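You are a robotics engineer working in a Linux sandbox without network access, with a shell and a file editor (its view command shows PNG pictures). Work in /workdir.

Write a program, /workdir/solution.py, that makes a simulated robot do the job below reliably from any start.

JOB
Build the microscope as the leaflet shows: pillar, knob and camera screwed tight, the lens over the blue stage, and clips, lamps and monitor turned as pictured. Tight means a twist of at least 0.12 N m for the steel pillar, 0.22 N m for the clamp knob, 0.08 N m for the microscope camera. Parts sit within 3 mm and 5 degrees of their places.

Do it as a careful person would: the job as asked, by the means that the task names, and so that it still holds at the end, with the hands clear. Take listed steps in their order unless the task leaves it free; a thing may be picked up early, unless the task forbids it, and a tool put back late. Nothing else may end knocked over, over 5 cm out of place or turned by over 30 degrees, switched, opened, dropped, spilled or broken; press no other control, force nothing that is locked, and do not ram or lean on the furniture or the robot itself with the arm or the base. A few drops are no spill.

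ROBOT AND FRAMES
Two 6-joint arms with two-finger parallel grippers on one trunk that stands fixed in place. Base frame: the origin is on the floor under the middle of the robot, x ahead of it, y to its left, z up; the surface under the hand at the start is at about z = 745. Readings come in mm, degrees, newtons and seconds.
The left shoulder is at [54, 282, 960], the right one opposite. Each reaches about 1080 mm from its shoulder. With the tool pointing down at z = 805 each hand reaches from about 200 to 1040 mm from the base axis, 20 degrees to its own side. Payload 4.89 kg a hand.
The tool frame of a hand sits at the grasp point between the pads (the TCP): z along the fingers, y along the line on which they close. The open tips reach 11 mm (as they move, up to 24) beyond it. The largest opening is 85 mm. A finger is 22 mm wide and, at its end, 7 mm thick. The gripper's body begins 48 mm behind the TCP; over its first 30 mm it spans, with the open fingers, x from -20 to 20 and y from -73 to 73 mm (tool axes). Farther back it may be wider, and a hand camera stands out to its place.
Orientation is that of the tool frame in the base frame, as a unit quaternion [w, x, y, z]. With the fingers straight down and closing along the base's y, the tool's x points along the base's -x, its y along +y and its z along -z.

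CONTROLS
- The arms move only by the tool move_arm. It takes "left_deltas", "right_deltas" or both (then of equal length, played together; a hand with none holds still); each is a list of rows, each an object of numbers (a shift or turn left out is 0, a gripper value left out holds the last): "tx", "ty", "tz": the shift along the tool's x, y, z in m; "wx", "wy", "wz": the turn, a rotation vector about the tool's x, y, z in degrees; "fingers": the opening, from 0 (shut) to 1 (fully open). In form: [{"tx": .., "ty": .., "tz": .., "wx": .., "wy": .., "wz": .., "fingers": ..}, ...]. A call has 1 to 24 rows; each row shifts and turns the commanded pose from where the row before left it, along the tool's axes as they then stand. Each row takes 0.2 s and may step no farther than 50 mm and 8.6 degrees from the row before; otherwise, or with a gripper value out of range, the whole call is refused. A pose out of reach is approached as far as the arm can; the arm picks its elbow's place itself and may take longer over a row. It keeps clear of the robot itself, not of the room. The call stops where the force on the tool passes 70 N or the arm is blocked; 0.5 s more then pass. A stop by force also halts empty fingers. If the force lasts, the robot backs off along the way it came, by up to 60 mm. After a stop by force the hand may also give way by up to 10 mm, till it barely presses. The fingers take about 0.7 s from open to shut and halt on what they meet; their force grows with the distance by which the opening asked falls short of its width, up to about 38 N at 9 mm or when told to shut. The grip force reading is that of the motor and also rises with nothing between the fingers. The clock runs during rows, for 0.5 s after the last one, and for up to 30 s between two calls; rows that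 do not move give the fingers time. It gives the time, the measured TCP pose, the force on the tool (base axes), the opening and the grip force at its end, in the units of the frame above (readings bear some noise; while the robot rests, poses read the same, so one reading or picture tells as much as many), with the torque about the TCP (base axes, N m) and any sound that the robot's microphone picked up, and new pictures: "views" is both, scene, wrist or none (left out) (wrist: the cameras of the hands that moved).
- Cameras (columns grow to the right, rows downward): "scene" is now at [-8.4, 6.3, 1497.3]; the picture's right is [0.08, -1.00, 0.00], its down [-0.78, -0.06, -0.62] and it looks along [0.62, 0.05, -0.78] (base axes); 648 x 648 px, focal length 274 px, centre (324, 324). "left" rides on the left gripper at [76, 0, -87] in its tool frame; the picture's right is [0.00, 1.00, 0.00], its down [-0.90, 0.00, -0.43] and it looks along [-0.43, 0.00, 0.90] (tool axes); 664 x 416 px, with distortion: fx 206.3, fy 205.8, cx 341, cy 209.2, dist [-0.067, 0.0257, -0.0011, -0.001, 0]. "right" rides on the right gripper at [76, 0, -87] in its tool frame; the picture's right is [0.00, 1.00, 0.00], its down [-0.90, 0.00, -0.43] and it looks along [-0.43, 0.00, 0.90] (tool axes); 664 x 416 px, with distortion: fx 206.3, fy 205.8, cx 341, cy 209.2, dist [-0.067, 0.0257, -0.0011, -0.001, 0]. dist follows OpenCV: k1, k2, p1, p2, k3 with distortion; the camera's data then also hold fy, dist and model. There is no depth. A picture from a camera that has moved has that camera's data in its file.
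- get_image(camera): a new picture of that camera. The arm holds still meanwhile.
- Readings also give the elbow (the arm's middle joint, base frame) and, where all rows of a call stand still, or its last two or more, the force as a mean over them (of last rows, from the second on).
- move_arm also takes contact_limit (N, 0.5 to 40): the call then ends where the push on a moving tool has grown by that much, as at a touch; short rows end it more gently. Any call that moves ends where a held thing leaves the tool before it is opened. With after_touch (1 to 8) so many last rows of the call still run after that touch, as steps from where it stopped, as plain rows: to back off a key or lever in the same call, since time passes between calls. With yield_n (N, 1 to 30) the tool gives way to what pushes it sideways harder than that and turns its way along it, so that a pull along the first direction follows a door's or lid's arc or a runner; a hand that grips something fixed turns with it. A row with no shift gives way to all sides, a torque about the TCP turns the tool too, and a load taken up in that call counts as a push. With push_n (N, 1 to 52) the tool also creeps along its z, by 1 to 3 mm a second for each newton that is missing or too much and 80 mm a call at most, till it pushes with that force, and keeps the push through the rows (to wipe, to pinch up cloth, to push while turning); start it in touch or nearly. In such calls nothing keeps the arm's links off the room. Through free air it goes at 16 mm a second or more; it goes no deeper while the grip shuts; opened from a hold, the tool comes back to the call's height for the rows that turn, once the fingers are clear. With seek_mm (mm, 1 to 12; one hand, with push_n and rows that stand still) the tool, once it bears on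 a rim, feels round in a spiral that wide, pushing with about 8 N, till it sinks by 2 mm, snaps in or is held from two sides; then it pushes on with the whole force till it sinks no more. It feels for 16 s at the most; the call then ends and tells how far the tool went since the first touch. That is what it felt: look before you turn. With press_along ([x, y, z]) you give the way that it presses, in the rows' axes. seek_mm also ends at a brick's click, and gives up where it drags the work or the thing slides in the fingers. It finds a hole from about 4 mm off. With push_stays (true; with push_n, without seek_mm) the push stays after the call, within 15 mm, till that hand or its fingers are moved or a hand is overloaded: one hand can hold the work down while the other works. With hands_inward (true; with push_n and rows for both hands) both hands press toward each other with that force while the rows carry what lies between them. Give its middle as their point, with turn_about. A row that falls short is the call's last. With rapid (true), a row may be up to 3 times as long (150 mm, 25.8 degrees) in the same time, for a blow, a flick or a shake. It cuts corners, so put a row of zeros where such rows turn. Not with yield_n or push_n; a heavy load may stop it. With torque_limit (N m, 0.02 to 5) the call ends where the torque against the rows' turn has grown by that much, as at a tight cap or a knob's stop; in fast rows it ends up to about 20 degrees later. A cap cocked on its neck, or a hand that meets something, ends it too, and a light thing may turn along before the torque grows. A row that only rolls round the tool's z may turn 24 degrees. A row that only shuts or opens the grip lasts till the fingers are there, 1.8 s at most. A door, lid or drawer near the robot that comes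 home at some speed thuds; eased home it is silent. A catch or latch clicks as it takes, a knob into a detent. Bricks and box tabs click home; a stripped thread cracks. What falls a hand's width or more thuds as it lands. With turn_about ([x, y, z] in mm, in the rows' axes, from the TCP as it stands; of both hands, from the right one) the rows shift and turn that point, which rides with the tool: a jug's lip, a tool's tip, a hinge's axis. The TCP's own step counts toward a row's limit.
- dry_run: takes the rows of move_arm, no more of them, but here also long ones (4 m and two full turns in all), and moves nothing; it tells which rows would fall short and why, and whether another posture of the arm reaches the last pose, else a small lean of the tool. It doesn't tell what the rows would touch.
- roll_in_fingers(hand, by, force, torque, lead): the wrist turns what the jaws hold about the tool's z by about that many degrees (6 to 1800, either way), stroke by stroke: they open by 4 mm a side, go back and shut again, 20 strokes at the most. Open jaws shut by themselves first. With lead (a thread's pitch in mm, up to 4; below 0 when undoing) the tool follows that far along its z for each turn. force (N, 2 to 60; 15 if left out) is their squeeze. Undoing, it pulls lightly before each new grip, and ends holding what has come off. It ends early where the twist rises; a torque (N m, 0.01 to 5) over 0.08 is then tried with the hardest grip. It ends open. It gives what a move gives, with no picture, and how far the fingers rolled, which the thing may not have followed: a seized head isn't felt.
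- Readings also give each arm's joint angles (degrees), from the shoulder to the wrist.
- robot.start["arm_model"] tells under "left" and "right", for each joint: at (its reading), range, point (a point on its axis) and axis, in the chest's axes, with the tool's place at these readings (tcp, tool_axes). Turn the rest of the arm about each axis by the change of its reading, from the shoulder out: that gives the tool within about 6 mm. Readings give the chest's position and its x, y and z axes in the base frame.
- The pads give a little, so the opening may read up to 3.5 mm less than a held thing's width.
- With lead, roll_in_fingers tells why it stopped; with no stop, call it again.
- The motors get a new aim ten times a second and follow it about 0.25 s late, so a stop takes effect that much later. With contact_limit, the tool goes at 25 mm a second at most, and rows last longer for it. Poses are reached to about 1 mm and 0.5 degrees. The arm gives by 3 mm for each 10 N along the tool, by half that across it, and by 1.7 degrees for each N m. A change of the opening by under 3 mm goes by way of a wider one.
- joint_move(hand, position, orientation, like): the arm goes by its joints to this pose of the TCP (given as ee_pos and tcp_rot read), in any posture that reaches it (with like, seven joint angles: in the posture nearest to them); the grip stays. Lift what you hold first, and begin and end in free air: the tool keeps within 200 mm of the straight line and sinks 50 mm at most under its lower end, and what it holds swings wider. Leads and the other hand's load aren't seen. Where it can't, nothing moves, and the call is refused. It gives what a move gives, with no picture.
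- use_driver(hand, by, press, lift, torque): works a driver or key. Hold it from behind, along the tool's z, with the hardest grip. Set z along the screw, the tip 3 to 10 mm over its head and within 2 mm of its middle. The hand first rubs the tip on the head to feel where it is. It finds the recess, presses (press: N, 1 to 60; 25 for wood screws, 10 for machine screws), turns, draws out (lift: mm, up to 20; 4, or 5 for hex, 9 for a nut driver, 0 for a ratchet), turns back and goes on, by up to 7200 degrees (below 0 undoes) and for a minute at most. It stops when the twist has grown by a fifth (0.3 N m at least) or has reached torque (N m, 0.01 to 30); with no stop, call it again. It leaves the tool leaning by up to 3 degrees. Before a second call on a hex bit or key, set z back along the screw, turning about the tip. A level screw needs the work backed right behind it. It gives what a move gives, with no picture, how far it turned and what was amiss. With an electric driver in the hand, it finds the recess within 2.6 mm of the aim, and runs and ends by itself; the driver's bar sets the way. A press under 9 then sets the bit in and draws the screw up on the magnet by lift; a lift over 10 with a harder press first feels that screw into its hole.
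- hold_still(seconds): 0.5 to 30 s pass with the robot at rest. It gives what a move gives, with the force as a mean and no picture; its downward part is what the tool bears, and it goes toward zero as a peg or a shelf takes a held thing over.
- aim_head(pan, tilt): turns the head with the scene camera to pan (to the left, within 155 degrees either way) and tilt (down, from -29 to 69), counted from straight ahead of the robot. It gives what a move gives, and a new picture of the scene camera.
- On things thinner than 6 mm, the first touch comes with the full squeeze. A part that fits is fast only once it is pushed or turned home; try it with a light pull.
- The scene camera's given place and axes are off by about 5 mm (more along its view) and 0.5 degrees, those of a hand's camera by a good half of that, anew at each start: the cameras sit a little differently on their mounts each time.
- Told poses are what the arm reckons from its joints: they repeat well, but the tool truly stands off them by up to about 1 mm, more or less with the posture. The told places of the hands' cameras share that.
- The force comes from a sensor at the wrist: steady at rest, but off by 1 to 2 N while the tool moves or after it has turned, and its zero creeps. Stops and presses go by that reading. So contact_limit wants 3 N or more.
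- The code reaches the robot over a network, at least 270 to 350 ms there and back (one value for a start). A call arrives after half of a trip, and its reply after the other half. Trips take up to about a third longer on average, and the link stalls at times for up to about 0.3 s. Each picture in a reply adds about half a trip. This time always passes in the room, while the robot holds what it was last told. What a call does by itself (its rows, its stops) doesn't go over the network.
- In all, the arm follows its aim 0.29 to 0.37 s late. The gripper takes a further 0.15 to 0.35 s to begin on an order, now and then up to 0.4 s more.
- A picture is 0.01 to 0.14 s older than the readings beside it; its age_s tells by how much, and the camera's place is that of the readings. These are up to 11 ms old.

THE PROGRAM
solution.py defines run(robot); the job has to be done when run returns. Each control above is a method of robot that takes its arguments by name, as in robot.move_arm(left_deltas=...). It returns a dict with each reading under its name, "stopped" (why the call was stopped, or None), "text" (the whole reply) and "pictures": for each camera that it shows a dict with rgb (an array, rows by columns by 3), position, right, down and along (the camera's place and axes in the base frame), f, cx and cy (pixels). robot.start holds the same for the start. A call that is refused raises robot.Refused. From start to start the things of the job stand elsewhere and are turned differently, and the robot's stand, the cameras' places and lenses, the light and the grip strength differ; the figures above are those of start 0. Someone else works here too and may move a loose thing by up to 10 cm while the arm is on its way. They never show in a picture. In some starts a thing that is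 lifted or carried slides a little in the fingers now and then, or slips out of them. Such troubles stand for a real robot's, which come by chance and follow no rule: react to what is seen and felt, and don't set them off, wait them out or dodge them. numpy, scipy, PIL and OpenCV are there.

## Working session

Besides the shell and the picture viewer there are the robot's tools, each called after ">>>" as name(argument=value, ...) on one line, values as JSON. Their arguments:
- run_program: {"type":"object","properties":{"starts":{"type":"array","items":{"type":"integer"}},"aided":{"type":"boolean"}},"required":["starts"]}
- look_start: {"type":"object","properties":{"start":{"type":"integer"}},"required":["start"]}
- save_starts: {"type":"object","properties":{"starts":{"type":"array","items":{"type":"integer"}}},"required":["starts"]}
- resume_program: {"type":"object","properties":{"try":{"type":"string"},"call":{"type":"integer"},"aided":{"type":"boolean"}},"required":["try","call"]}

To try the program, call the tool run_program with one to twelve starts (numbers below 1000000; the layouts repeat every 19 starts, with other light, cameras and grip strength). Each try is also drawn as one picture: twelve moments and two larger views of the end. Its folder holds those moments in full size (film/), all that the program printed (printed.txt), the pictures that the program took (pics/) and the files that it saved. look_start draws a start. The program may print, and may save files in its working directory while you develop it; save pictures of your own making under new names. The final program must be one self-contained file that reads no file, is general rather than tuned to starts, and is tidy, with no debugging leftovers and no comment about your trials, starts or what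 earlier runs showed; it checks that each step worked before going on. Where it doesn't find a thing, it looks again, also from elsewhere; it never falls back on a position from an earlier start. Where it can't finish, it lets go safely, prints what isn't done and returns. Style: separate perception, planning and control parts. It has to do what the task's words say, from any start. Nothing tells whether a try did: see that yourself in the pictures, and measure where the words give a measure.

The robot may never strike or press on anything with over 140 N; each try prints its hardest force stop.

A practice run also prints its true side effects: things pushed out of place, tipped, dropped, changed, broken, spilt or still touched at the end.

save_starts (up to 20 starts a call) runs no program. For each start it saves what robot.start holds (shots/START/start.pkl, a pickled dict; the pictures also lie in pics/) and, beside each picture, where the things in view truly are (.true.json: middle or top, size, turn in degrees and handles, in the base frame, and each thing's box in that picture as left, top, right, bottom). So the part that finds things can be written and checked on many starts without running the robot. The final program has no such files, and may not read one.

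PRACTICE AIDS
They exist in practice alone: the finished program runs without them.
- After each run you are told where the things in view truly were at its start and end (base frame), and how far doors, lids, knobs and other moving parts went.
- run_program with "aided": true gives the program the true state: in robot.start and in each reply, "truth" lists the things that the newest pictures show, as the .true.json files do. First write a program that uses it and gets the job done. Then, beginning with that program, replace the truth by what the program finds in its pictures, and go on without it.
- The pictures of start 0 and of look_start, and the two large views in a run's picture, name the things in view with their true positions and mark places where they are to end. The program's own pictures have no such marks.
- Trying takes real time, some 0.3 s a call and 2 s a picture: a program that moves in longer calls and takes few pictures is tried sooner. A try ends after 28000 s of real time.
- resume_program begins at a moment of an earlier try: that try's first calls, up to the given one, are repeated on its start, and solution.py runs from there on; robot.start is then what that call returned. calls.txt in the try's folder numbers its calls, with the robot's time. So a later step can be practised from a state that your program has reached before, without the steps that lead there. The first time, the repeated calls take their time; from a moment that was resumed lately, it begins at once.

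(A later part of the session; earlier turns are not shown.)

```bash
cd /workdir && cat src/e_*.py src/f_*.py
```

```text
# ======================================================================================
# Perception: what stands where
# ======================================================================================

FLOOR_PLAY = np.array([16, 16, 0.001, 0.001, 0.001, 20])
LEVEL_PLAY = np.array([8, 8, 0.3, 0.01, 0.01, 15])
FREE_PLAY = np.array([8, 8, 6, 25, 25, 20])
BASE_PLAY = np.array([6, 6, 0.3, 0.001, 0.001, 4])
SEATED_PLAY = np.array([0.15, 0.15, 0.1, 0.001, 0.001, 3])
KEPT_PLAY = np.array([0.3, 0.1, 0.03, 0.1, 0.3, 4])
SLID_PLAY = np.array([5, 0.2, 5, 1, 10, 10])
SLIDES = np.array([[5, 0, 0, 0, 0, 0], [0, 0, 6, 0, 0, 0], [0, 0, 0, 0, 10, 0], [0, 0, 0, 0, 0, 12]])
WIDE_SEARCH = (7, 5, 4, 3, 2, 1.5)
POSSIBLE, CERTAIN = 0.22, 0.42      # scores of a thing's likeness
WALL_GAP = 30


@dataclass(eq=False)
class Thing(Body):
    kind: Kind = None
    slot: Slot = None       # where it is built in
    score: float = 0.0      # how well the last views of it agreed with its pose
    tight: bool = False
    set_downs: int = 0

    def at(self, pose):
        return Body(self.shape, pose)


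def thing_of(kind, pose):
    return Thing(kind.shape, pose, kind)


def canonical(kind, pose):
    """Among the poses that look the same, the one whose z and y axes point most nearly up."""
    if kind.reversible and pose[2, 2] < 0:
        pose = pose @ turn(180 * X, kind.shape.middle * Z)
    if kind.period < 360 and abs(pose[2, 2]) < 0.999:
        spin = heading(pose[2, :2]) - 90
        pose = pose @ turn((spin - wrap(spin, kind.period) if kind.period else spin) * Z)
    return pose


def rocked(body):
    """The body's pose, tipped either way about its two level main axes so that its ends move by a finger's width."""
    spread = (body.skin() - body.middle) * [1, 1, 0]
    return [turn(sign * axis * min(25, 550 / np.abs(np.cross(axis, spread)).max()), body.middle) @ body.pose
            for axis in np.linalg.eigh(spread.T @ spread)[1].T[1:] for sign in (-1, 1)]


def visible_share(body, view, others):
    return view.sees(carry(body.pose, thinned(body.shape.skin, 23)), others).mean()


def best_views(body, views, others, count=4):
    near = sorted(views, key=lambda view: norm(view.eye - body.middle))[:3 * count]
    worth = {view: (visible_share(body, view, others) / max(norm(view.eye - body.middle), 170)) ** 2 for view in near}
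    best = sorted(near, key=worth.get, reverse=True)[:count]
    return [view for view in best if worth[view] >= 0.12 * worth[best[0]]]


def colour_at(view, colour, points, others):
    """How well those of the points that the view sees show a colour, from 0 to 1."""
    return sample(colours_of(view)[colour], view.project(points)[None])[0][view.sees(points, others)] / 255


def colour_match(body, views, others):
    """How well the visible parts of a body show their colours."""
    matches = []
    for solid, skin in zip(body.shape.solids, body.shape.skins):
        if solid.colour:
            points = thinned(skin, 24)
            points = carry(body.pose, points + 2.5 * unit(skin.mean(0) - points))
            match = np.concatenate([colour_at(view, solid.colour, points, others) for view in views] + [[0.4] * 2]).mean()
            matches.append(max(match, 0.3 if solid.colour == "steel" else 0.05))
    return float(np.exp(np.log(matches).mean()))


def screen_faces_backward(monitor, views, others):
    """Whether the side of the monitor that should be its dark screen looks like its white back."""
    vote = 0.0
    for view in views:
        side = unit(view.eye - monitor.middle) @ monitor.pose[:3, 1]
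        face = [(x, 8.5 * np.sign(side), z) for x in range(-40, 41, 10) for z in (72, 84, 96)]
        vote += side * abs(side) * (colour_at(view, "white", carry(monitor.pose, face), others) - 0.2).sum()
    return vote < 0


class World:
    """The table in its corner of the room, and the things on it."""

    def __init__(self, overview):
        learn_table_colour([overview])
        rough = candidates(TABLE, Evidence([overview], (100, -900), (1250, 900), 8), [0], 1)[0][1]
        pose = fit(Body(TABLE.shape, rough), [overview], FLOOR_PLAY).pose
        self.table = thing_of(TABLE, frame(pose[:3, 0] * np.sign(pose[0, 0]), Z, [*pose[:2, 3], TABLE_HEIGHT]))
        self.things = []

    def all_of(self, *kinds):
        return [thing for thing in self.things if thing.kind in kinds]

    @property
    def base(self):
        return self.all_of(BASE)[0]

    @property
    def boards(self):
        return self.all_of(*HOLDERS)

    @property
    def floors(self):
        return [self.table] + self.all_of(BASE, *HOLDERS)

    @property
    def assembly(self):
        return [self.base] + [thing for thing in self.things if thing.slot]

    @property
    def loose_parts(self):
        return [thing for thing in self.things if thing.kind.grips and not thing.slot]

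    def missing(self):
        """The kinds of the parts whose places are not known."""
        kinds = [slot.kind for slot in LEAFLET_STEPS]
        return [kind for kind in SEARCH_ORDER for _ in range(kinds.count(kind) - len(self.all_of(kind)))]

    def built_in(self, slot):
        return next((thing for thing in self.things if thing.slot is slot), None)

    def seat(self, slot):
        """Where a slot's part belongs, given where its host is."""
        host = self.all_of(slot.host)[0].pose
        return (host if slot.host.period else frame(self.base.pose[:3, 0], Z, host[:3, 3])) @ slot.seat

    def around(self, thing, reach=160):
        return [other for other in self.things
                if other is not thing and norm(other.middle - thing.middle) < reach + other.shape.reach]

    def screens(self, thing):
        """The things that may hide this one."""
        return [other for other in self.around(thing) if other.kind not in HOLDERS]

    def table_area(self):
        skin = self.table.skin()
        return skin.min(0) - 30, skin.max(0) + 10

    def floor_heights(self, points, grown=0.0):
        """The height of the table, board, rail or base under each point."""
        heights = np.full(len(points), TABLE_HEIGHT)
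        for floor in self.floors:
            for solid in (solid for solid in floor.shape.solids if isinstance(solid, Block)):
                pose = floor.pose @ solid.pose
                over = (np.abs(carry(inverse(pose), points)[:, :2]) < solid.half[:2] + grown).all(1)
                heights[over] = np.maximum(heights[over], pose[2, 3] + solid.half[2])
        return heights

    def laid_flat(self, kind, pose):
        """The nearest pose in which the part lies flat on what is under it."""
        pose = canonical(kind, pose)
        rest = max(kind.rests, key=lambda r: r[2, :3] @ pose[2, :3])
        pose = swing(pose[:3, :3] @ rest[2, :3], Z, carry(pose, kind.shape.middle)) @ pose
        skin = carry(pose, kind.shape.skin)
        return shift(z=-(skin[:, 2] - self.floor_heights(skin, -1.5)).min()) @ pose

    def likeness(self, thing, pose, views, others):
        """How much the views look like this part at this pose; nothing if another thing is already there."""
        body, core = thing.at(pose), carry(pose, thing.shape.core)
        if any(np.mean(other.distance(core) < 0) > 0.25 for other in self.around(thing)):
            return 0.0
        shown = min(1, sum(visible_share(body, view, others) for view in views) / min(len(views) * 0.6, 1.5))
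        return agreement(body, views, others) * np.sqrt(shown * colour_match(body, views, others))

    def may_lean(self, thing, others):
        skin = thing.skin()
        return np.ptp(self.floor_heights(skin, 4)) > 2 or any(other.distance(skin).min() < 3 for other in others)

    def recognise(self, thing, views):
        """Fits a loose part where it is thought to be, and scores it. It lies flat unless the views show it to lean."""
        kind, others = thing.kind, self.screens(thing)
        views = best_views(thing, views, others)

        def fits_from(pose):
            level = fit(thing.at(pose), views, LEVEL_PLAY, others, searches=WIDE_SEARCH[:2])
            free = fit(level, views, FREE_PLAY, others, searches=WIDE_SEARCH[1:])
            flat = fit(thing.at(self.laid_flat(kind, free.pose)), views, LEVEL_PLAY, others, searches=WIDE_SEARCH[2:])
            doubts = (flat, 0), (free, 0.03 if self.may_lean(flat, others) else 0.12)
            return [(self.likeness(thing, body.pose, views, others) - doubt + 0.02 * (body.pose[2, 2] > 0.7), body.pose)
                    for body, doubt in doubts]

        def improve(starts):
            before = thing.score
            for score, pose in itertools.chain(*[fits_from(start) for start in starts]):
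                if score > thing.score:
                    thing.score, thing.pose = score, canonical(kind, pose)
            return thing.score > before + 0.02

        thing.score = 0.0
        improve([thing.pose])
        for _ in range(3):
            starts = [thing.pose @ twin for twin in kind.twins] + (rocked(thing) if self.may_lean(thing, others) else [])
            if thing.score < 0.8 * POSSIBLE or not improve(starts):
                break
        if kind is MONITOR and screen_faces_backward(thing, views, others):
            thing.pose = thing.pose @ turn(180 * Z)
        return thing

    def find(self, kind, evidence, refuted):
        """The likeliest part of this kind among what the evidence leaves unexplained, or None."""
        poses = [board.pose @ turn(angle * Z) @ HOLDERS[board.kind][1]
                 for board in self.boards if HOLDERS[board.kind][0] is kind for angle in (0, 180)]
        ranked = candidates(kind, evidence, (0, 10, 19), 10)
        poses += [pose for rough, pose in ranked if rough > 0.5 * ranked[0][0]]
        tried = []
        for pose in poses:
            tried.append(self.recognise(thing_of(kind, pose), evidence.views))
            if any(guess.kind is kind and norm(guess.middle - tried[-1].middle) < 12 for guess in refuted):
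                tried[-1].score *= 0.6
            if tried[-1].score > CERTAIN + 0.05:
                break
        return max((thing for thing in tried if thing.score > POSSIBLE), key=lambda thing: thing.score, default=None)

    def take_stock(self, views, refuted=()):
        """Adds those of the missing parts that the views seem to show, and gives them."""
        found, evidence = [], None
        for kind in self.missing():
            if evidence is None or found and kind in (PILLAR, KNOB, CLIP):
                known = [Body(t.shape.fittings, t.pose) if t in self.floors else t for t in self.things]
                evidence = Evidence(views, *self.table_area(), 2.5, known)
            thing = self.find(kind, evidence, refuted)
            if thing:
                self.things.append(thing)
                found.append(thing)
                self.turn_board_to(thing)
        return found

    def turn_board_to(self, thing):
        """A board looks alike both ways round, but for the part that stands on its peg."""
        for board in self.boards:
            kind, peg = HOLDERS[board.kind]
            turned = board.pose @ turn(180 * Z)
            if kind is thing.kind and gap(turned @ peg, thing.pose)[0] < gap(board.pose @ peg, thing.pose)[0]:
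                board.pose = turned

    def read_overview(self, view):
        """Roughly places the leaflet, the base and the boards by a picture of the head's camera."""
        evidence = Evidence([view], *self.table_area(), 5)
        for kind in (LEAFLET, BASE):
            rough = Body(kind.shape.slab, candidates(kind, evidence, [0], 1)[0][1])
            self.things.append(thing_of(kind, fit(rough, [view], FLOOR_PLAY).pose))
        for _, pose in candidates(PEG_BOARD, evidence, [0], 12):
            if len(self.boards) < len(HOLDERS) and all(gap(pose, board.pose)[0] > 220 for board in self.boards):
                self.things.append(thing_of(PEG_BOARD, pose))

    def sharpen(self, thing, views):
        """Tells by nearer views just where a large thing is and, of a board, which one it is."""
        views = views if thing is self.table else best_views(thing, views, ())
        fits = {kind: fit(Body(kind.shape.slab, thing.pose), views, FLOOR_PLAY, searches=(14, 10) + WIDE_SEARCH)
                for kind in (HOLDERS if thing.kind in HOLDERS else [thing.kind])}
        thing.kind = max(fits, key=lambda kind: agreement(fits[kind], views))
        thing.shape, thing.pose = thing.kind.shape, fits[thing.kind].pose

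    def orient_base(self, views):
        """Tells by its pins which way round the base stands."""
        base, play = self.base, np.array([3, 3, 2, 0.01, 0.01, 1])
        self.sharpen(base, views)
        base.pose = max((base.pose, turn(180 * Z, base.middle) @ base.pose),
                        key=lambda pose: agreement(fit(Body(base.shape.fittings, pose), views, play), views))

    def carried_by(self, host):
        """A part of the assembly with all that is built on it."""
        return [host] + [rider for thing in self.things if thing.slot and thing.slot.host is host.kind
                         for rider in self.carried_by(thing)]

    def move(self, host, pose):
        motion = pose @ inverse(host.pose)
        for thing in self.carried_by(host):
            thing.pose = motion @ thing.pose

    def confirm(self, thing, views):
        """Refits a loose part without turning it over, and scores it by the newest view."""
        others = self.screens(thing)
        play = LEVEL_PLAY * [1, 1, 1, 1, 1, bool(thing.kind.period) or abs(thing.pose[2, 2]) < 0.9]
        thing.pose = fit(thing, views, play, others).pose
        shown = visible_share(thing, views[-1], others) > 0.4
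        thing.score = agreement(thing, views[-1:] if shown else views, others, slack=1.8)

    def track(self, thing, views):
        """Refits a part of the assembly, and before it those that it stands on."""
        if thing.slot:
            self.track(self.all_of(thing.slot.host)[0], views)
        group = self.carried_by(thing)
        others = [other for other in self.screens(thing) if other not in group]
        play, searches = (SEATED_PLAY, (4, 3, 2, 1.5)) if thing.slot else (BASE_PLAY, WIDE_SEARCH)
        play = play * [1, 1, 1, 1, 1, bool(thing.kind.period)]
        self.move(thing, motion_to_fit(group, views, play, others, thing.pose, searches) @ thing.pose)
        thing.score = agreement(thing, views, self.screens(thing))

    def track_seated(self, thing, views):
        """Fits a part that should be on its seat, but may stand too high or be turned."""
        others = self.screens(thing)
        self.things.remove(thing)
        host = self.all_of(thing.slot.host)[0]
        on_host = inverse(host.pose) @ thing.pose
        self.track(host, views)
        self.things.append(thing)
        starts = [host.pose @ on_host @ turn(yaw * Z) for yaw in ((0, -20, 20, -40, 40) if thing.kind.period else (0,))]
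        fits = [fit(thing.at(pose), views, SEATED_PLAY * [1, 1, 8, 1, 1, 4], others, pose, WIDE_SEARCH) for pose in starts]
        best = max(fits, key=lambda body: agreement(body, views, others))
        thing.score = agreement(best, views, others)
        self.move(thing, best.pose)

    def gone_from(self, view):
        """The loose parts that this view would show plainly if they were still in their places."""
        gone = []
        for thing in self.loose_parts:
            others = self.screens(thing)
            if 90 < norm(thing.middle - view.eye) < 330 and visible_share(thing, view, others) > 0.85:
                if agreement(fit(thing, [view], LEVEL_PLAY / 4, others), [view], others) < POSSIBLE:
                    gone.append(thing)
        return gone


def pose_in_hand(load, view):
    """Where a held part is: just where it was gripped, unless the view shows that it slid."""
    axes = view.hand.pose @ shift(z=10)
    kept = fit(load, [view], KEPT_PLAY, axes=axes, searches=(3, 2, 1.5))
    starts = [axes @ twist(step) @ inverse(axes) @ load.pose for step in np.vstack([np.zeros(6), SLIDES, -SLIDES])]
    slid = max((fit(load.at(start), [view], SLID_PLAY, axes=axes, searches=WIDE_SEARCH) for start in starts),
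               key=lambda body: agreement(body, [view]))
    return slid.pose if agreement(slid, [view]) > agreement(kept, [view]) + 0.08 else kept.pose


# ======================================================================================
# Planning: the arm's kinematics
# ======================================================================================

class Kinematics:
    """Closed-form postures of a six-joint arm with an offset wrist, elbow up.

    The last joint is counted as a roll: anticlockwise as seen from behind the tool.
    """

    def __init__(self, model, chest):
        points = np.array(model["point"])[[0, 1, 3, 4, 5, 6]] + chest
        axes = np.array(model["axis"])[[0, 1, 3, 4, 5, 6]]
        tcp, side = np.array(model["tcp"]) + chest, axes[1]
        self.limits = np.array(model["range"])[[0, 1, 3, 4, 5, 6]]
        self.foot = points[0]
        self.upper = norm(np.cross(points[2] - points[1], side))
        self.fore = norm(np.cross(points[3] - points[2], side))
        self.aside = (points[4] - self.foot) @ side
        self.wrist = abs((tcp - points[3]) @ axes[4])
        self.hand = abs((tcp - points[4]) @ axes[5])

    def wrist_axes(self, position, z):
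        """The wrist's centre, the forward and sideways axes of the arm's plane, and the fifth joint's axis."""
        centre = position - self.hand * z
        out = centre - self.foot
        bearing = np.arctan2(out[1], out[0]) - np.arcsin(np.clip(self.aside / norm(out[:2]), -1, 1))
        forward = np.array([np.cos(bearing), np.sin(bearing), 0])
        side = np.array([-forward[1], forward[0], 0])
        return centre, forward, side, unit(np.cross(z, side))

    def rolled(self, position, z, roll):
        return frame(-self.wrist_axes(position, z)[3], z, position) @ turn(-roll * Z)

    def roll_of(self, pose):
        return heading(-self.wrist_axes(pose[:3, 3], pose[:3, 2])[3] @ pose[:3, :2])

    def links(self, pose, spare=3.0):
        """Balls (centre, radius) that cover forearm and wrist; None unless each joint has so many degrees to spare."""
        z = pose[:3, 2]
        centre, forward, side, fifth = self.wrist_axes(pose[:3, 3], z)
        knuckle = centre - self.wrist * fifth
        ahead, above = (knuckle - self.foot) @ forward, knuckle[2] - self.foot[2]
        cosine = (ahead ** 2 + above ** 2 - self.upper ** 2 - self.fore ** 2) / (2 * self.upper * self.fore)
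        if not abs(cosine) < 0.97 or abs(z @ side) > 0.93:
            return None
        bend = np.arccos(cosine)
        lean = np.arctan2(ahead, above) - np.arctan2(self.fore * np.sin(bend), self.upper + self.fore * cosine)
        pitch = lean + bend + np.arctan2(fifth[2], fifth @ forward)
        joints = np.r_[heading(forward), np.degrees([lean, bend, pitch, np.arccos(z @ side)]), self.roll_of(pose)]
        if (joints < self.limits[:, 0] + spare).any() or (joints > self.limits[:, 1] - spare).any():
            return None
        elbow = self.foot + self.upper * (np.sin(lean) * forward + np.cos(lean) * Z)
        heel = knuckle - self.aside * side
        links = [(elbow, heel, 48, 10), (heel - 15 * side * np.sign(self.aside), knuckle, 50, 5),
                 (knuckle - 25 * fifth, centre, 48, 5), (centre - 20 * z, centre + 75 * z, 44, 4)]
        return np.vstack([np.linspace([*a, radius], [*b, radius], count) for a, b, radius, count in links])

    def route(self, start, goal, step, angle=7.0):
        """Poses along the straight line to the goal, closer together at both ends.

        The tool turns the way that keeps the last joint in range.
        """
        first, last = self.roll_of(start), self.roll_of(goal)
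        tilt = rotvec_of(swing(start[:3, 2], goal[:3, 2]))
        pan = angle_between(*(self.wrist_axes(pose[:3, 3], pose[:3, 2])[3] for pose in (start, goal)))
        count = int(max(gap(start, goal)[0] / step, (abs(last - first) + norm(tilt) + pan) / angle)) + 1
        shares = np.r_[0.15, 0.45, np.arange(1, count), count - 0.45, count - 0.15, count] / count
        return [self.rolled(start[:3, 3] + t * (goal[:3, 3] - start[:3, 3]), turn(t * tilt)[:3, :3] @ start[:3, 2],
                            first + t * (last - first)) for t in shares]
```

```bash
cd /workdir && cat src/g_*.py src/h_*.py src/i_*.py
```

```text
# ======================================================================================
# Planning: free space, paths and viewpoints
# ======================================================================================

ROOMY = 12.0        # clearance beyond which more is no better
CEILING = TABLE_HEIGHT + 430


def pointing_down(position, yaw=0.0):
    return shift(*position) @ turn(yaw * Z) @ POINTING_DOWN


def balls(points, radius):
    return np.column_stack([points, np.broadcast_to(radius, len(points))])


@lru_cache(maxsize=None)
def hand_balls(opening):
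    """The hand's skin in the tool's frame, with a margin that grows from the finger tips to the wrist."""
    points = np.vstack([gripper_shape(opening).skin, WRIST.skin])
    points = points[(points[:, 2] > -25) | (np.arange(len(points)) % 3 == 0)]
    return balls(points, 5 * ramp(points[:, 2], -10, -110))


class Space:
    """The free space for one arm: above the table, off the walls and between the bodies."""

    def __init__(self, kinematics, table, bodies):
        self.kinematics, self.table = kinematics, table
        self.boxes = [(body, skin.min(0), skin.max(0)) for body in bodies for skin in [body.skin()]]

    def room_for(self, points, radii):
        local = carry(inverse(self.table.pose), points)
        walls = self.table.shape.high[:2] + WALL_GAP
        room = min(ROOMY, *((free - radii).min() for free in (local[:, 2], *(walls - local[:, :2]).T)))
        lows, highs = points.T - radii, points.T + radii
        lowest, highest = lows.min(1), highs.max(1)
        for body, low, high in self.boxes:
            if np.maximum(low - highest, lowest - high).max() < room:
                near = ((highs > low[:, None] - room) & (lows < high[:, None] + room)).all(0)
                room = (body.distance(points[near]) - radii[near]).min(initial=room)
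        return room

    def room(self, tool, carried):
        """The least clearance of the arm and of the balls that its tool carries."""
        links = self.kinematics.links(tool)
        if links is None:
            return -np.inf
        return min(self.room_for(links[:, :3], links[:, 3]), self.room_for(carry(tool, carried[:, :3]), carried[:, 3]))

    def is_clear(self, corners, carried, margin, leaving=False):
        """Whether the way by these corners keeps the margin; when leaving a tight place, it may gain it bit by bit."""
        at_start = min(self.room(corners[0], carried) - 0.6, 0.5 * margin) if leaving else margin
        for a, b in zip(corners, corners[1:]):
            for pose in self.kinematics.route(a, b, 8 if leaving else 16, 12):
                gained = 0.012 * margin * max(0.0, norm(pose[:3, 3] - corners[0][:3, 3]) - 25)
                if not self.room(pose, carried) > min(margin, at_start + gained):
                    return False
        return True

    def way_out(self, tool, carried, margin):
        """Corners from the pose to one from which the tool can rise: itself, or a step aside from what overhangs."""
        steps = [ORIGIN] + [carry(turn(bearing * Z), (length, 0, rise))
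                            for rise in (22, 5) for length in (35, 80) for bearing in range(0, 360, 45)]
        for step in steps:
            corners = [tool, shift(z=step[2]) @ tool, shift(*step) @ tool] if step.any() else [tool]
            climb = np.clip(TABLE_HEIGHT + 230 - tool[2, 3], 1, 160)
            if self.is_clear(corners + [shift(z=climb) @ corners[-1]], carried, margin, leaving=True):
                return corners
        return None

    def path(self, start, goal, carried):
        """The corners of a clear path that goes up, across and down, or None."""
        for margin in (10, 3):
            out, back = self.way_out(start, carried, margin), self.way_out(goal, carried, margin)
            if not (out and back):
                continue
            for height in np.arange(max(out[-1][2, 3], back[-1][2, 3]), CEILING, 30):
                a, b = (shift(z=height - pose[2, 3]) @ pose for pose in (out[-1], back[-1]))
                open_air = pointing_down((max(self.table.pose[0, 3] - 170, 450), (a[1, 3] + b[1, 3]) / 2, height))
                for across in ([a, b], [a, open_air, b]):
                    if self.is_clear(across, carried, margin):
                        return out[1:] + across + back[::-1]
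        return None


def viewpoints(space, carried, body, screens, eyes, start):
    """Poses of the tool for a close look at a body, best first: unhidden, near, and unlike the earlier eyes."""
    points, options = carry(body.pose, thinned(body.shape.skin, 23)), []
    for yaw, height, back in itertools.product(range(0, 360, 30), (75, 115, 165, 230, 300), (0, 45)):
        tool = pointing_down((*body.middle[:2], points[:, 2].max() + height), yaw) @ shift(x=-back)
        eye = carry(tool, HAND_CAMERA)
        hidden = np.any([other.hides(points, eye, -0.3) for other in screens], axis=0).mean()
        alike = max((ramp(angle_between(eye - body.middle, other - body.middle), 45, 0) for other in eyes), default=0)
        rolling = abs(space.kinematics.roll_of(tool) - 0.7 * space.kinematics.roll_of(start))
        options.append((height / 150 + back / 200 + 4 * hidden + 2 * alike + rolling / 300, tool))
    return (tool for _, tool in sorted(options, key=lambda option: option[0])
            if abs(space.kinematics.roll_of(tool)) < 165 and space.room(tool, carried) >= ROOMY)


# ======================================================================================
# Planning: how to hold a part and where to take it
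# ======================================================================================

MOST_TILT = 63      # of the tool from the vertical
GRAZING = 0.2       # the least clearance of the fingers


@dataclass(eq=False)
class Hold:
    tool: np.ndarray    # the tool's pose in the part's frame
    width: int
    contact: float      # the length of the part that lies between the pads
    cost: float

    @property
    def lean(self):
        return angle_between(self.tool[:3, 2], -Z)


@dataclass(eq=False)
class Station:
    """A pose of the part at which the hand takes or leaves it, and how far the fingers open there."""
    pose: np.ndarray
    opening: int
    cost: float


@dataclass(eq=False)
class Transfer:
    arm: object
    hold: Hold
    take: Station = None
    leave: Station = None


def tilt_cost(tool):
    tilt = angle_between(tool[:3, 2], -Z)
    return 0.6 * (tilt / 45) ** 2 if tilt <= MOST_TILT else np.inf


def approaches(grip, pose):
    """The closing and pointing directions of the tool that suit a grip of a part at this pose."""
    axis = pose[:3, :3] @ grip.axis
    level = unit(np.cross(axis, Z)) if abs(axis[2]) < 0.995 else pose[:3, 1]
    first, step = (level, 15) if grip.across is None else (pose[:3, :3] @ grip.across, 180)
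    for closing in (carry(turn(angle * axis), first) for angle in range(0, 360, step)):
        for pointing in (carry(turn(angle * closing), -axis) for angle in range(0, 360, 15)):
            if abs(closing[2]) < 0.55 and -pointing[2] > np.cos(np.radians(MOST_TILT)):
                yield closing, pointing


def holds_of(thing, grips, world):
    """All ways to pinch a part by these grips with the finger tips above what it lies on."""
    holds, back = [], inverse(thing.pose)
    for grip in grips:
        a, axis, tip = carry(thing.pose, grip.a), thing.pose[:3, :3] @ grip.axis, tip_reach(grip.width)
        line = a + np.outer(fractions(grip.length, 0.5) * grip.length, axis)
        tips = np.array([(x, side * (grip.width / 2 + y), tip) for x in np.linspace(-1, 1, 5) * PAD_HALF_WIDTH
                         for side in (-1, 1) for y in (0, PAD_THICKNESS + 4)])
        for closing, pointing in approaches(grip, thing.pose):
            sideways = norm(np.cross(pointing, axis))
            first = frame(np.cross(closing, pointing), pointing, a + pointing * (9 * sideways - tip))
            for rank, spot in enumerate(grip.spots):
                ends = carry(first, tips) + spot * axis
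                sunk = max(0.0, (world.floor_heights(ends, 0.5) + 1.0 - ends[:, 2]).max())
                rise = unit(Z - axis * axis[2]) if abs(axis[2]) < 0.5 else -pointing
                tool = shift(*(spot * axis + rise * sunk / rise[2])) @ first
                x, _, z = carry(inverse(tool), line).T
                between_pads = (np.abs(x) < PAD_HALF_WIDTH - sideways) & (z < tip - sideways) & (z > tip - PAD_LENGTH)
                contact = grip.length * between_pads.mean()
                if contact > min(0.3 * grip.length, 3.5):
                    cost = (grip.cost + 0.12 * rank + 0.5 * sideways + 2.5 * abs(closing[2]) + tilt_cost(tool)
                            + 2.5 * ramp(contact, min(grip.length, 14), 0))
                    if thing.kind.balance:
                        lever = carry(thing.pose, thing.kind.balance) - line[between_pads].mean(0)
                        cost += 0.5 * (np.cross(lever, Z) @ closing / 30) ** 2
                    holds.append(Hold(back @ tool, grip.width, contact, cost))
    return holds


def standoff(hold, shape):
    """How far the tool backs off from a hold to be clear of the part."""
    return float(np.clip(tip_reach(hold.width) - carry(inverse(hold.tool), shape.skin)[:, 2].min() + 14, 40, 110))


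def station(space, part, hold):
    """How the hand can come to, or go from, this hold on the part; None if there is no room."""
    tool, shut = part.pose @ hold.tool, hand_balls(hold.width)
    if (abs(space.kinematics.roll_of(tool)) > 160 or space.room(tool, shut) < GRAZING
            or part.distance(carry(tool, shut[:, :3])).min() < -1.2):
        return None
    options = []
    for spare, cost in ((12, 0.0), (7, 0.5)):
        hand = hand_balls(hold.width + spare)
        for back in (0, 5, 12, 25, standoff(hold, part.shape)):
            pose = tool @ shift(z=-back)
            room = space.room(pose, hand)
            if room < GRAZING or part.distance(carry(pose, hand[:, :3])).min() < 2:
                break
            cost += 0.5 * ramp(room, min(1 + 0.5 * back, 8), 0)
        else:
            options.append(Station(part.pose, hold.width + spare, cost))
            if cost < 0.5:
                break
    return min(options, key=lambda option: option.cost, default=None)


def transfers(thing, holds, spaces, goals_for):
    """Ways to take a thing to one of its goals, cheapest first; the costly checks are put off as long as possible.

    `spaces` gives each arm's free space and cost, `goals_for` the costs and poses of the goals for an arm and a hold.
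    """
    order, queue = itertools.count(), []

    def push(cost, plan, goal=None):
        if np.isfinite(cost):
            heapq.heappush(queue, (cost, next(order), plan, goal))

    for arm, hold in itertools.product(spaces, holds):
        push(spaces[arm][1] + hold.cost, Transfer(arm, hold))
    while queue:
        cost, _, plan, goal = heapq.heappop(queue)
        space, hold = spaces[plan.arm][0], plan.hold
        if plan.leave:
            yield cost, plan
        elif plan.take:
            leave = station(space, thing.at(goal), hold)
            if leave:
                push(cost + leave.cost, replace(plan, leave=leave))
        elif take := station(space, thing, hold):
            roll = space.kinematics.roll_of(thing.pose @ hold.tool)
            for extra, goal in goals_for(plan.arm, hold):
                rolling = abs(space.kinematics.roll_of(goal @ hold.tool) - roll) + abs(roll) / 2
                push(cost + take.cost + extra + tilt_cost(goal @ hold.tool) + rolling / 900, replace(plan, take=take), goal)


def flip_for(kind, hold):
    """The turn that puts the held end of a reversible part on top."""
    return turn(180 * X, kind.shape.middle * Z) if kind.reversible and hold.lean > 90 else UPRIGHT


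def lean_when_built(kind, hold):
    return min(hold.lean, 180 - hold.lean) if kind.reversible else hold.lean


def seat_goals(world, thing, slot):
    """Poses in which a part may go on its seat. One that has to point a certain way can be turned there afterwards."""
    kind, seat = thing.kind, shift(z=slot.kind.proud) @ world.seat(slot)
    others = [other for other in world.things if other is not thing and other.kind not in (BASE, PILLAR, slot.host)]
    goals = [(1.2 + abs(yaw) / 120 if yaw and slot.slack else 0.0, seat @ turn(yaw * Z)) for yaw in range(-180, 180, 15)]
    goals = [(cost, pose) for cost, pose in goals
             if all(other.distance(carry(pose, kind.shape.skin[::3])).min() > -1.5 for other in others) or not cost]
    return lambda arm, hold: [(cost, pose @ flip_for(kind, hold)) for cost, pose in goals]


def free_spots(world, thing, count=5):
    """Level, roomy places near a part on which to set it down, with their costs."""
    low, high = world.table_area()
    spots = level_grid(low + (110, 200, 0), high - (130, 200, 0), 20, 0).reshape(-1, 3)
    radius = thing.shape.reach + 8
    spots[:, 2] = world.floor_heights(spots, radius)
    spots = spots[(spots[:, 2] - world.floor_heights(spots, -radius) < 1) & (spots[:, 2] < TABLE_HEIGHT + 14)]
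    skins = np.vstack([other.skin()[::5] for other in world.things if other is not thing])
    room = cKDTree(skins[skins[:, 2] > TABLE_HEIGHT + 12, :2]).query(spots[:, :2])[0] - radius
    costs = np.linalg.norm(spots - thing.middle, axis=1) / 500 + 1.5 * ramp(room, 70, 0) + ramp(spots[:, 0], 480, 300)
    chosen = []
    for index in np.argsort(costs):
        if room[index] > 5 and len(chosen) < count and all(norm(spots[index] - spot) > 70 for _, spot in chosen):
            chosen.append((costs[index], spots[index]))
    return chosen


def rest_goals(world, thing):
    """Poses in which to set a part down so that it can be taken again with a better hold: upright, if it can be."""
    kind, spots = thing.kind, free_spots(world, thing)
    rests = [(0.0, UPRIGHT)] * kind.stands + [(3.5 * kind.stands, rest) for rest in kind.rests if abs(rest[2, 2]) < 0.5]
    yaws = [turn(yaw * Z) for yaw in range(0, 360, 30)]
    rests = [(cost, laid(kind, rest)) for cost, rest in rests]

    def goals_for(arm, hold):
        flip = flip_for(kind, hold)
        return [(cost + extra, shift(*spot) @ yaw @ rest @ flip) for cost, rest in rests
                if np.isfinite(tilt_cost(rest @ flip @ hold.tool)) for extra, spot in spots for yaw in yaws]

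    return goals_for


def arc(pose, angle, step=3.0):
    """The poses of a part as it turns about its own axis."""
    return [pose @ turn(part * Z) for part in np.linspace(0, angle, int(abs(angle) / step) + 3)[1:]]


def can_sweep(space, tools, carried):
    rolls = [space.kinematics.roll_of(tool) for tool in tools]
    return np.abs(np.diff(rolls)).max() < 30 and all(space.room(tool, carried) > GRAZING for tool in tools)


# ======================================================================================
# Control: one arm
# ======================================================================================

MOST_ROWS = 24
LONGEST_STEP, WIDEST_TURN = 45.0, 8.4


class Mishap(Exception):
    """A step went otherwise than planned."""


class Slip(Mishap):
    """The held part has left the fingers."""


def row_between(a, b):
    change = inverse(a) @ b
    return dict(zip(("tx", "ty", "tz", "wx", "wy", "wz"), map(float, [*change[:3, 3] / 1000, *rotvec_of(change)])))


class Arm:
    """Moves one arm. Rows count from the commanded pose, which the robot doesn't tell, so `aim` keeps track of it."""

    def __init__(self, robot, side):
        self.robot, self.side = robot, side
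        self.kinematics = Kinematics(robot.start["arm_model"][side], np.array(robot.start["chest position"]))
        self.camera = Camera()
        self.load, self.hold = None, None
        self.note(robot.start)
        self.aim = self.told

    def note(self, reply):
        w, x, y, z = reply[f"{self.side}_tcp_rot"]
        self.told = shift(*reply[f"{self.side}_ee_pos"]) @ turn(Rotation.from_quat([x, y, z, w]).as_rotvec(degrees=True))
        self.opening = reply[f"{self.side}_opening"]
        self.force, self.torque = (np.array(reply[f"{self.side}_{name}"]) for name in ("wrist_force", "torque"))

    @property
    def pose(self):
        return self.camera.bias @ self.told

    @property
    def aimed(self):
        return self.camera.bias @ self.aim

    @property
    def hand(self):
        return Body(gripper_shape(round(self.opening)), self.pose)

    @property
    def carried(self):
        """Balls, in the tool's frame, that cover the hand and its load."""
        load = [balls(carry(inverse(self.hold.tool), self.load.shape.skin), 0)] if self.load else []
        return np.vstack([hand_balls(round(self.opening))] + load)

    def send(self, rows, **options):
        reply = self.robot.move_arm(**{f"{self.side}_deltas": rows}, **options)
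        self.note(reply)
        if self.load:
            self.load.pose = self.pose @ inverse(self.hold.tool)
        return reply

    def check_load(self):
        if self.load and self.opening < self.hold.width - min(6, self.hold.width * 0.7):
            raise Slip(f"the {self.load.kind.name} slipped out of the fingers")

    def follow(self, poses, **options):
        """Sends the tool through the poses, and tells whether it got to the last one without a touch."""
        aims = [self.aim]
        for pose in poses:
            aims += between(aims[-1], inverse(self.camera.bias) @ pose, LONGEST_STEP, WIDEST_TURN)
        for first in range(0, len(aims) - 1, MOST_ROWS):
            stretch = aims[first:first + MOST_ROWS + 1]
            reply = self.send([row_between(a, b) for a, b in zip(stretch, stretch[1:])], **options)
            stop, self.aim = reply["stopped"], stretch[-1]
            if stop and "row's line" in stop:
                line = [pose for a, b in zip(stretch, stretch[1:]) for pose in [a] + between(a, b, 0.1, 0.1)]
                self.aim = min(line, key=lambda pose: norm((pose - self.told) * [50, 50, 50, 1]))
            elif stop:
                self.aim = self.told
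            if stop and "asked" in stop:
                return False
            if stop:
                self.send([{}] * 4)
            self.check_load()
            if stop or "out of reach" in reply["text"]:
                raise Mishap(stop or "a pose was out of reach")
        return True

    def travel(self, corners, step=35.0):
        """Goes by the corners through free air. The longer the way, the more the aim is corrected by the readings."""
        poses = [self.aimed]
        for corner in corners:
            if max(gap(poses[-1], corner)) > 0.3:
                poses += self.kinematics.route(poses[-1], corner, step)
        self.follow(poses[1:] + poses[-1:])
        length = sum(gap(a, b)[0] for a, b in zip(poses, poses[1:]))
        error = inverse(self.aim) @ self.told
        self.aim = self.aim @ shift(*error[:3, 3] * (0.35 + 0.55 * ramp(length, 30, 300))) @ turn(0.35 * rotvec_of(error))

    def creep(self, goal, step, force=5.0):
        """Goes straight toward the goal till something is touched; tells whether it got there."""
        return self.follow(between(self.aimed, goal, step, 2.0), contact_limit=force)

    def set_fingers(self, *openings):
        self.send([{"fingers": float(np.clip(opening / FULL_OPENING, 0, 1))} for opening in openings] + [{}])

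    def pinch(self, width):
        """Shuts the fingers gently, and tells whether they met something of this width."""
        self.set_fingers(*(width + spare for spare in (3.5, 0, -4, -12)))
        self.send([{}])
        return -min(4.5, 0.7 * width) < self.opening - width < 2.5

    def seek(self, force):
        """Feels round for the hole under the load and pushes the load into it."""
        down = [float(part) for part in -self.pose[2, :3]]
        self.send([{}] * 4, push_n=force, seek_mm=3.5, press_along=down)
        self.aim = self.told
        self.check_load()

    def roll(self, angle, thread):
        """Screws what is between the fingers, and tells whether it came tight."""
        reply = self.robot.roll_in_fingers(hand=self.side, by=angle, force=30, torque=thread.torque,
                                           lead=float(np.copysign(thread.pitch, angle)))
        self.note(reply)
        self.aim = self.told
        if reply["stopped"] and "twist" not in reply["stopped"]:
            raise Mishap(reply["stopped"])
        return bool(reply["stopped"])

    def press_and_twist(self, force):
        """Turns what the fingers hold by a little while bearing on it, and gives the twist that it took."""
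        self.send([{"wz": 1.5}] * 10, push_n=force, push_stays=True)
        self.aim = self.told
        return self.torque[2]

    def can_reach(self, corners):
        """Asks the robot whether the arm gets to these poses without meeting itself."""
        poses = [self.aimed]
        for corner in corners:
            poses += self.kinematics.route(poses[-1], corner, 500, 120)[2:-3] + [corner]
        rows = [row_between(a, b) for a, b in zip(poses, poses[1:])]
        return "fall short" not in self.robot.dry_run(**{f"{self.side}_deltas": rows[:MOST_ROWS]})["text"]

    def picture(self, floors):
        picture = self.send([{}], views="wrist")["pictures"][self.side]
        self.check_load()
        return View(picture, self.camera, Body(self.hand.shape, self.told), floors)
```

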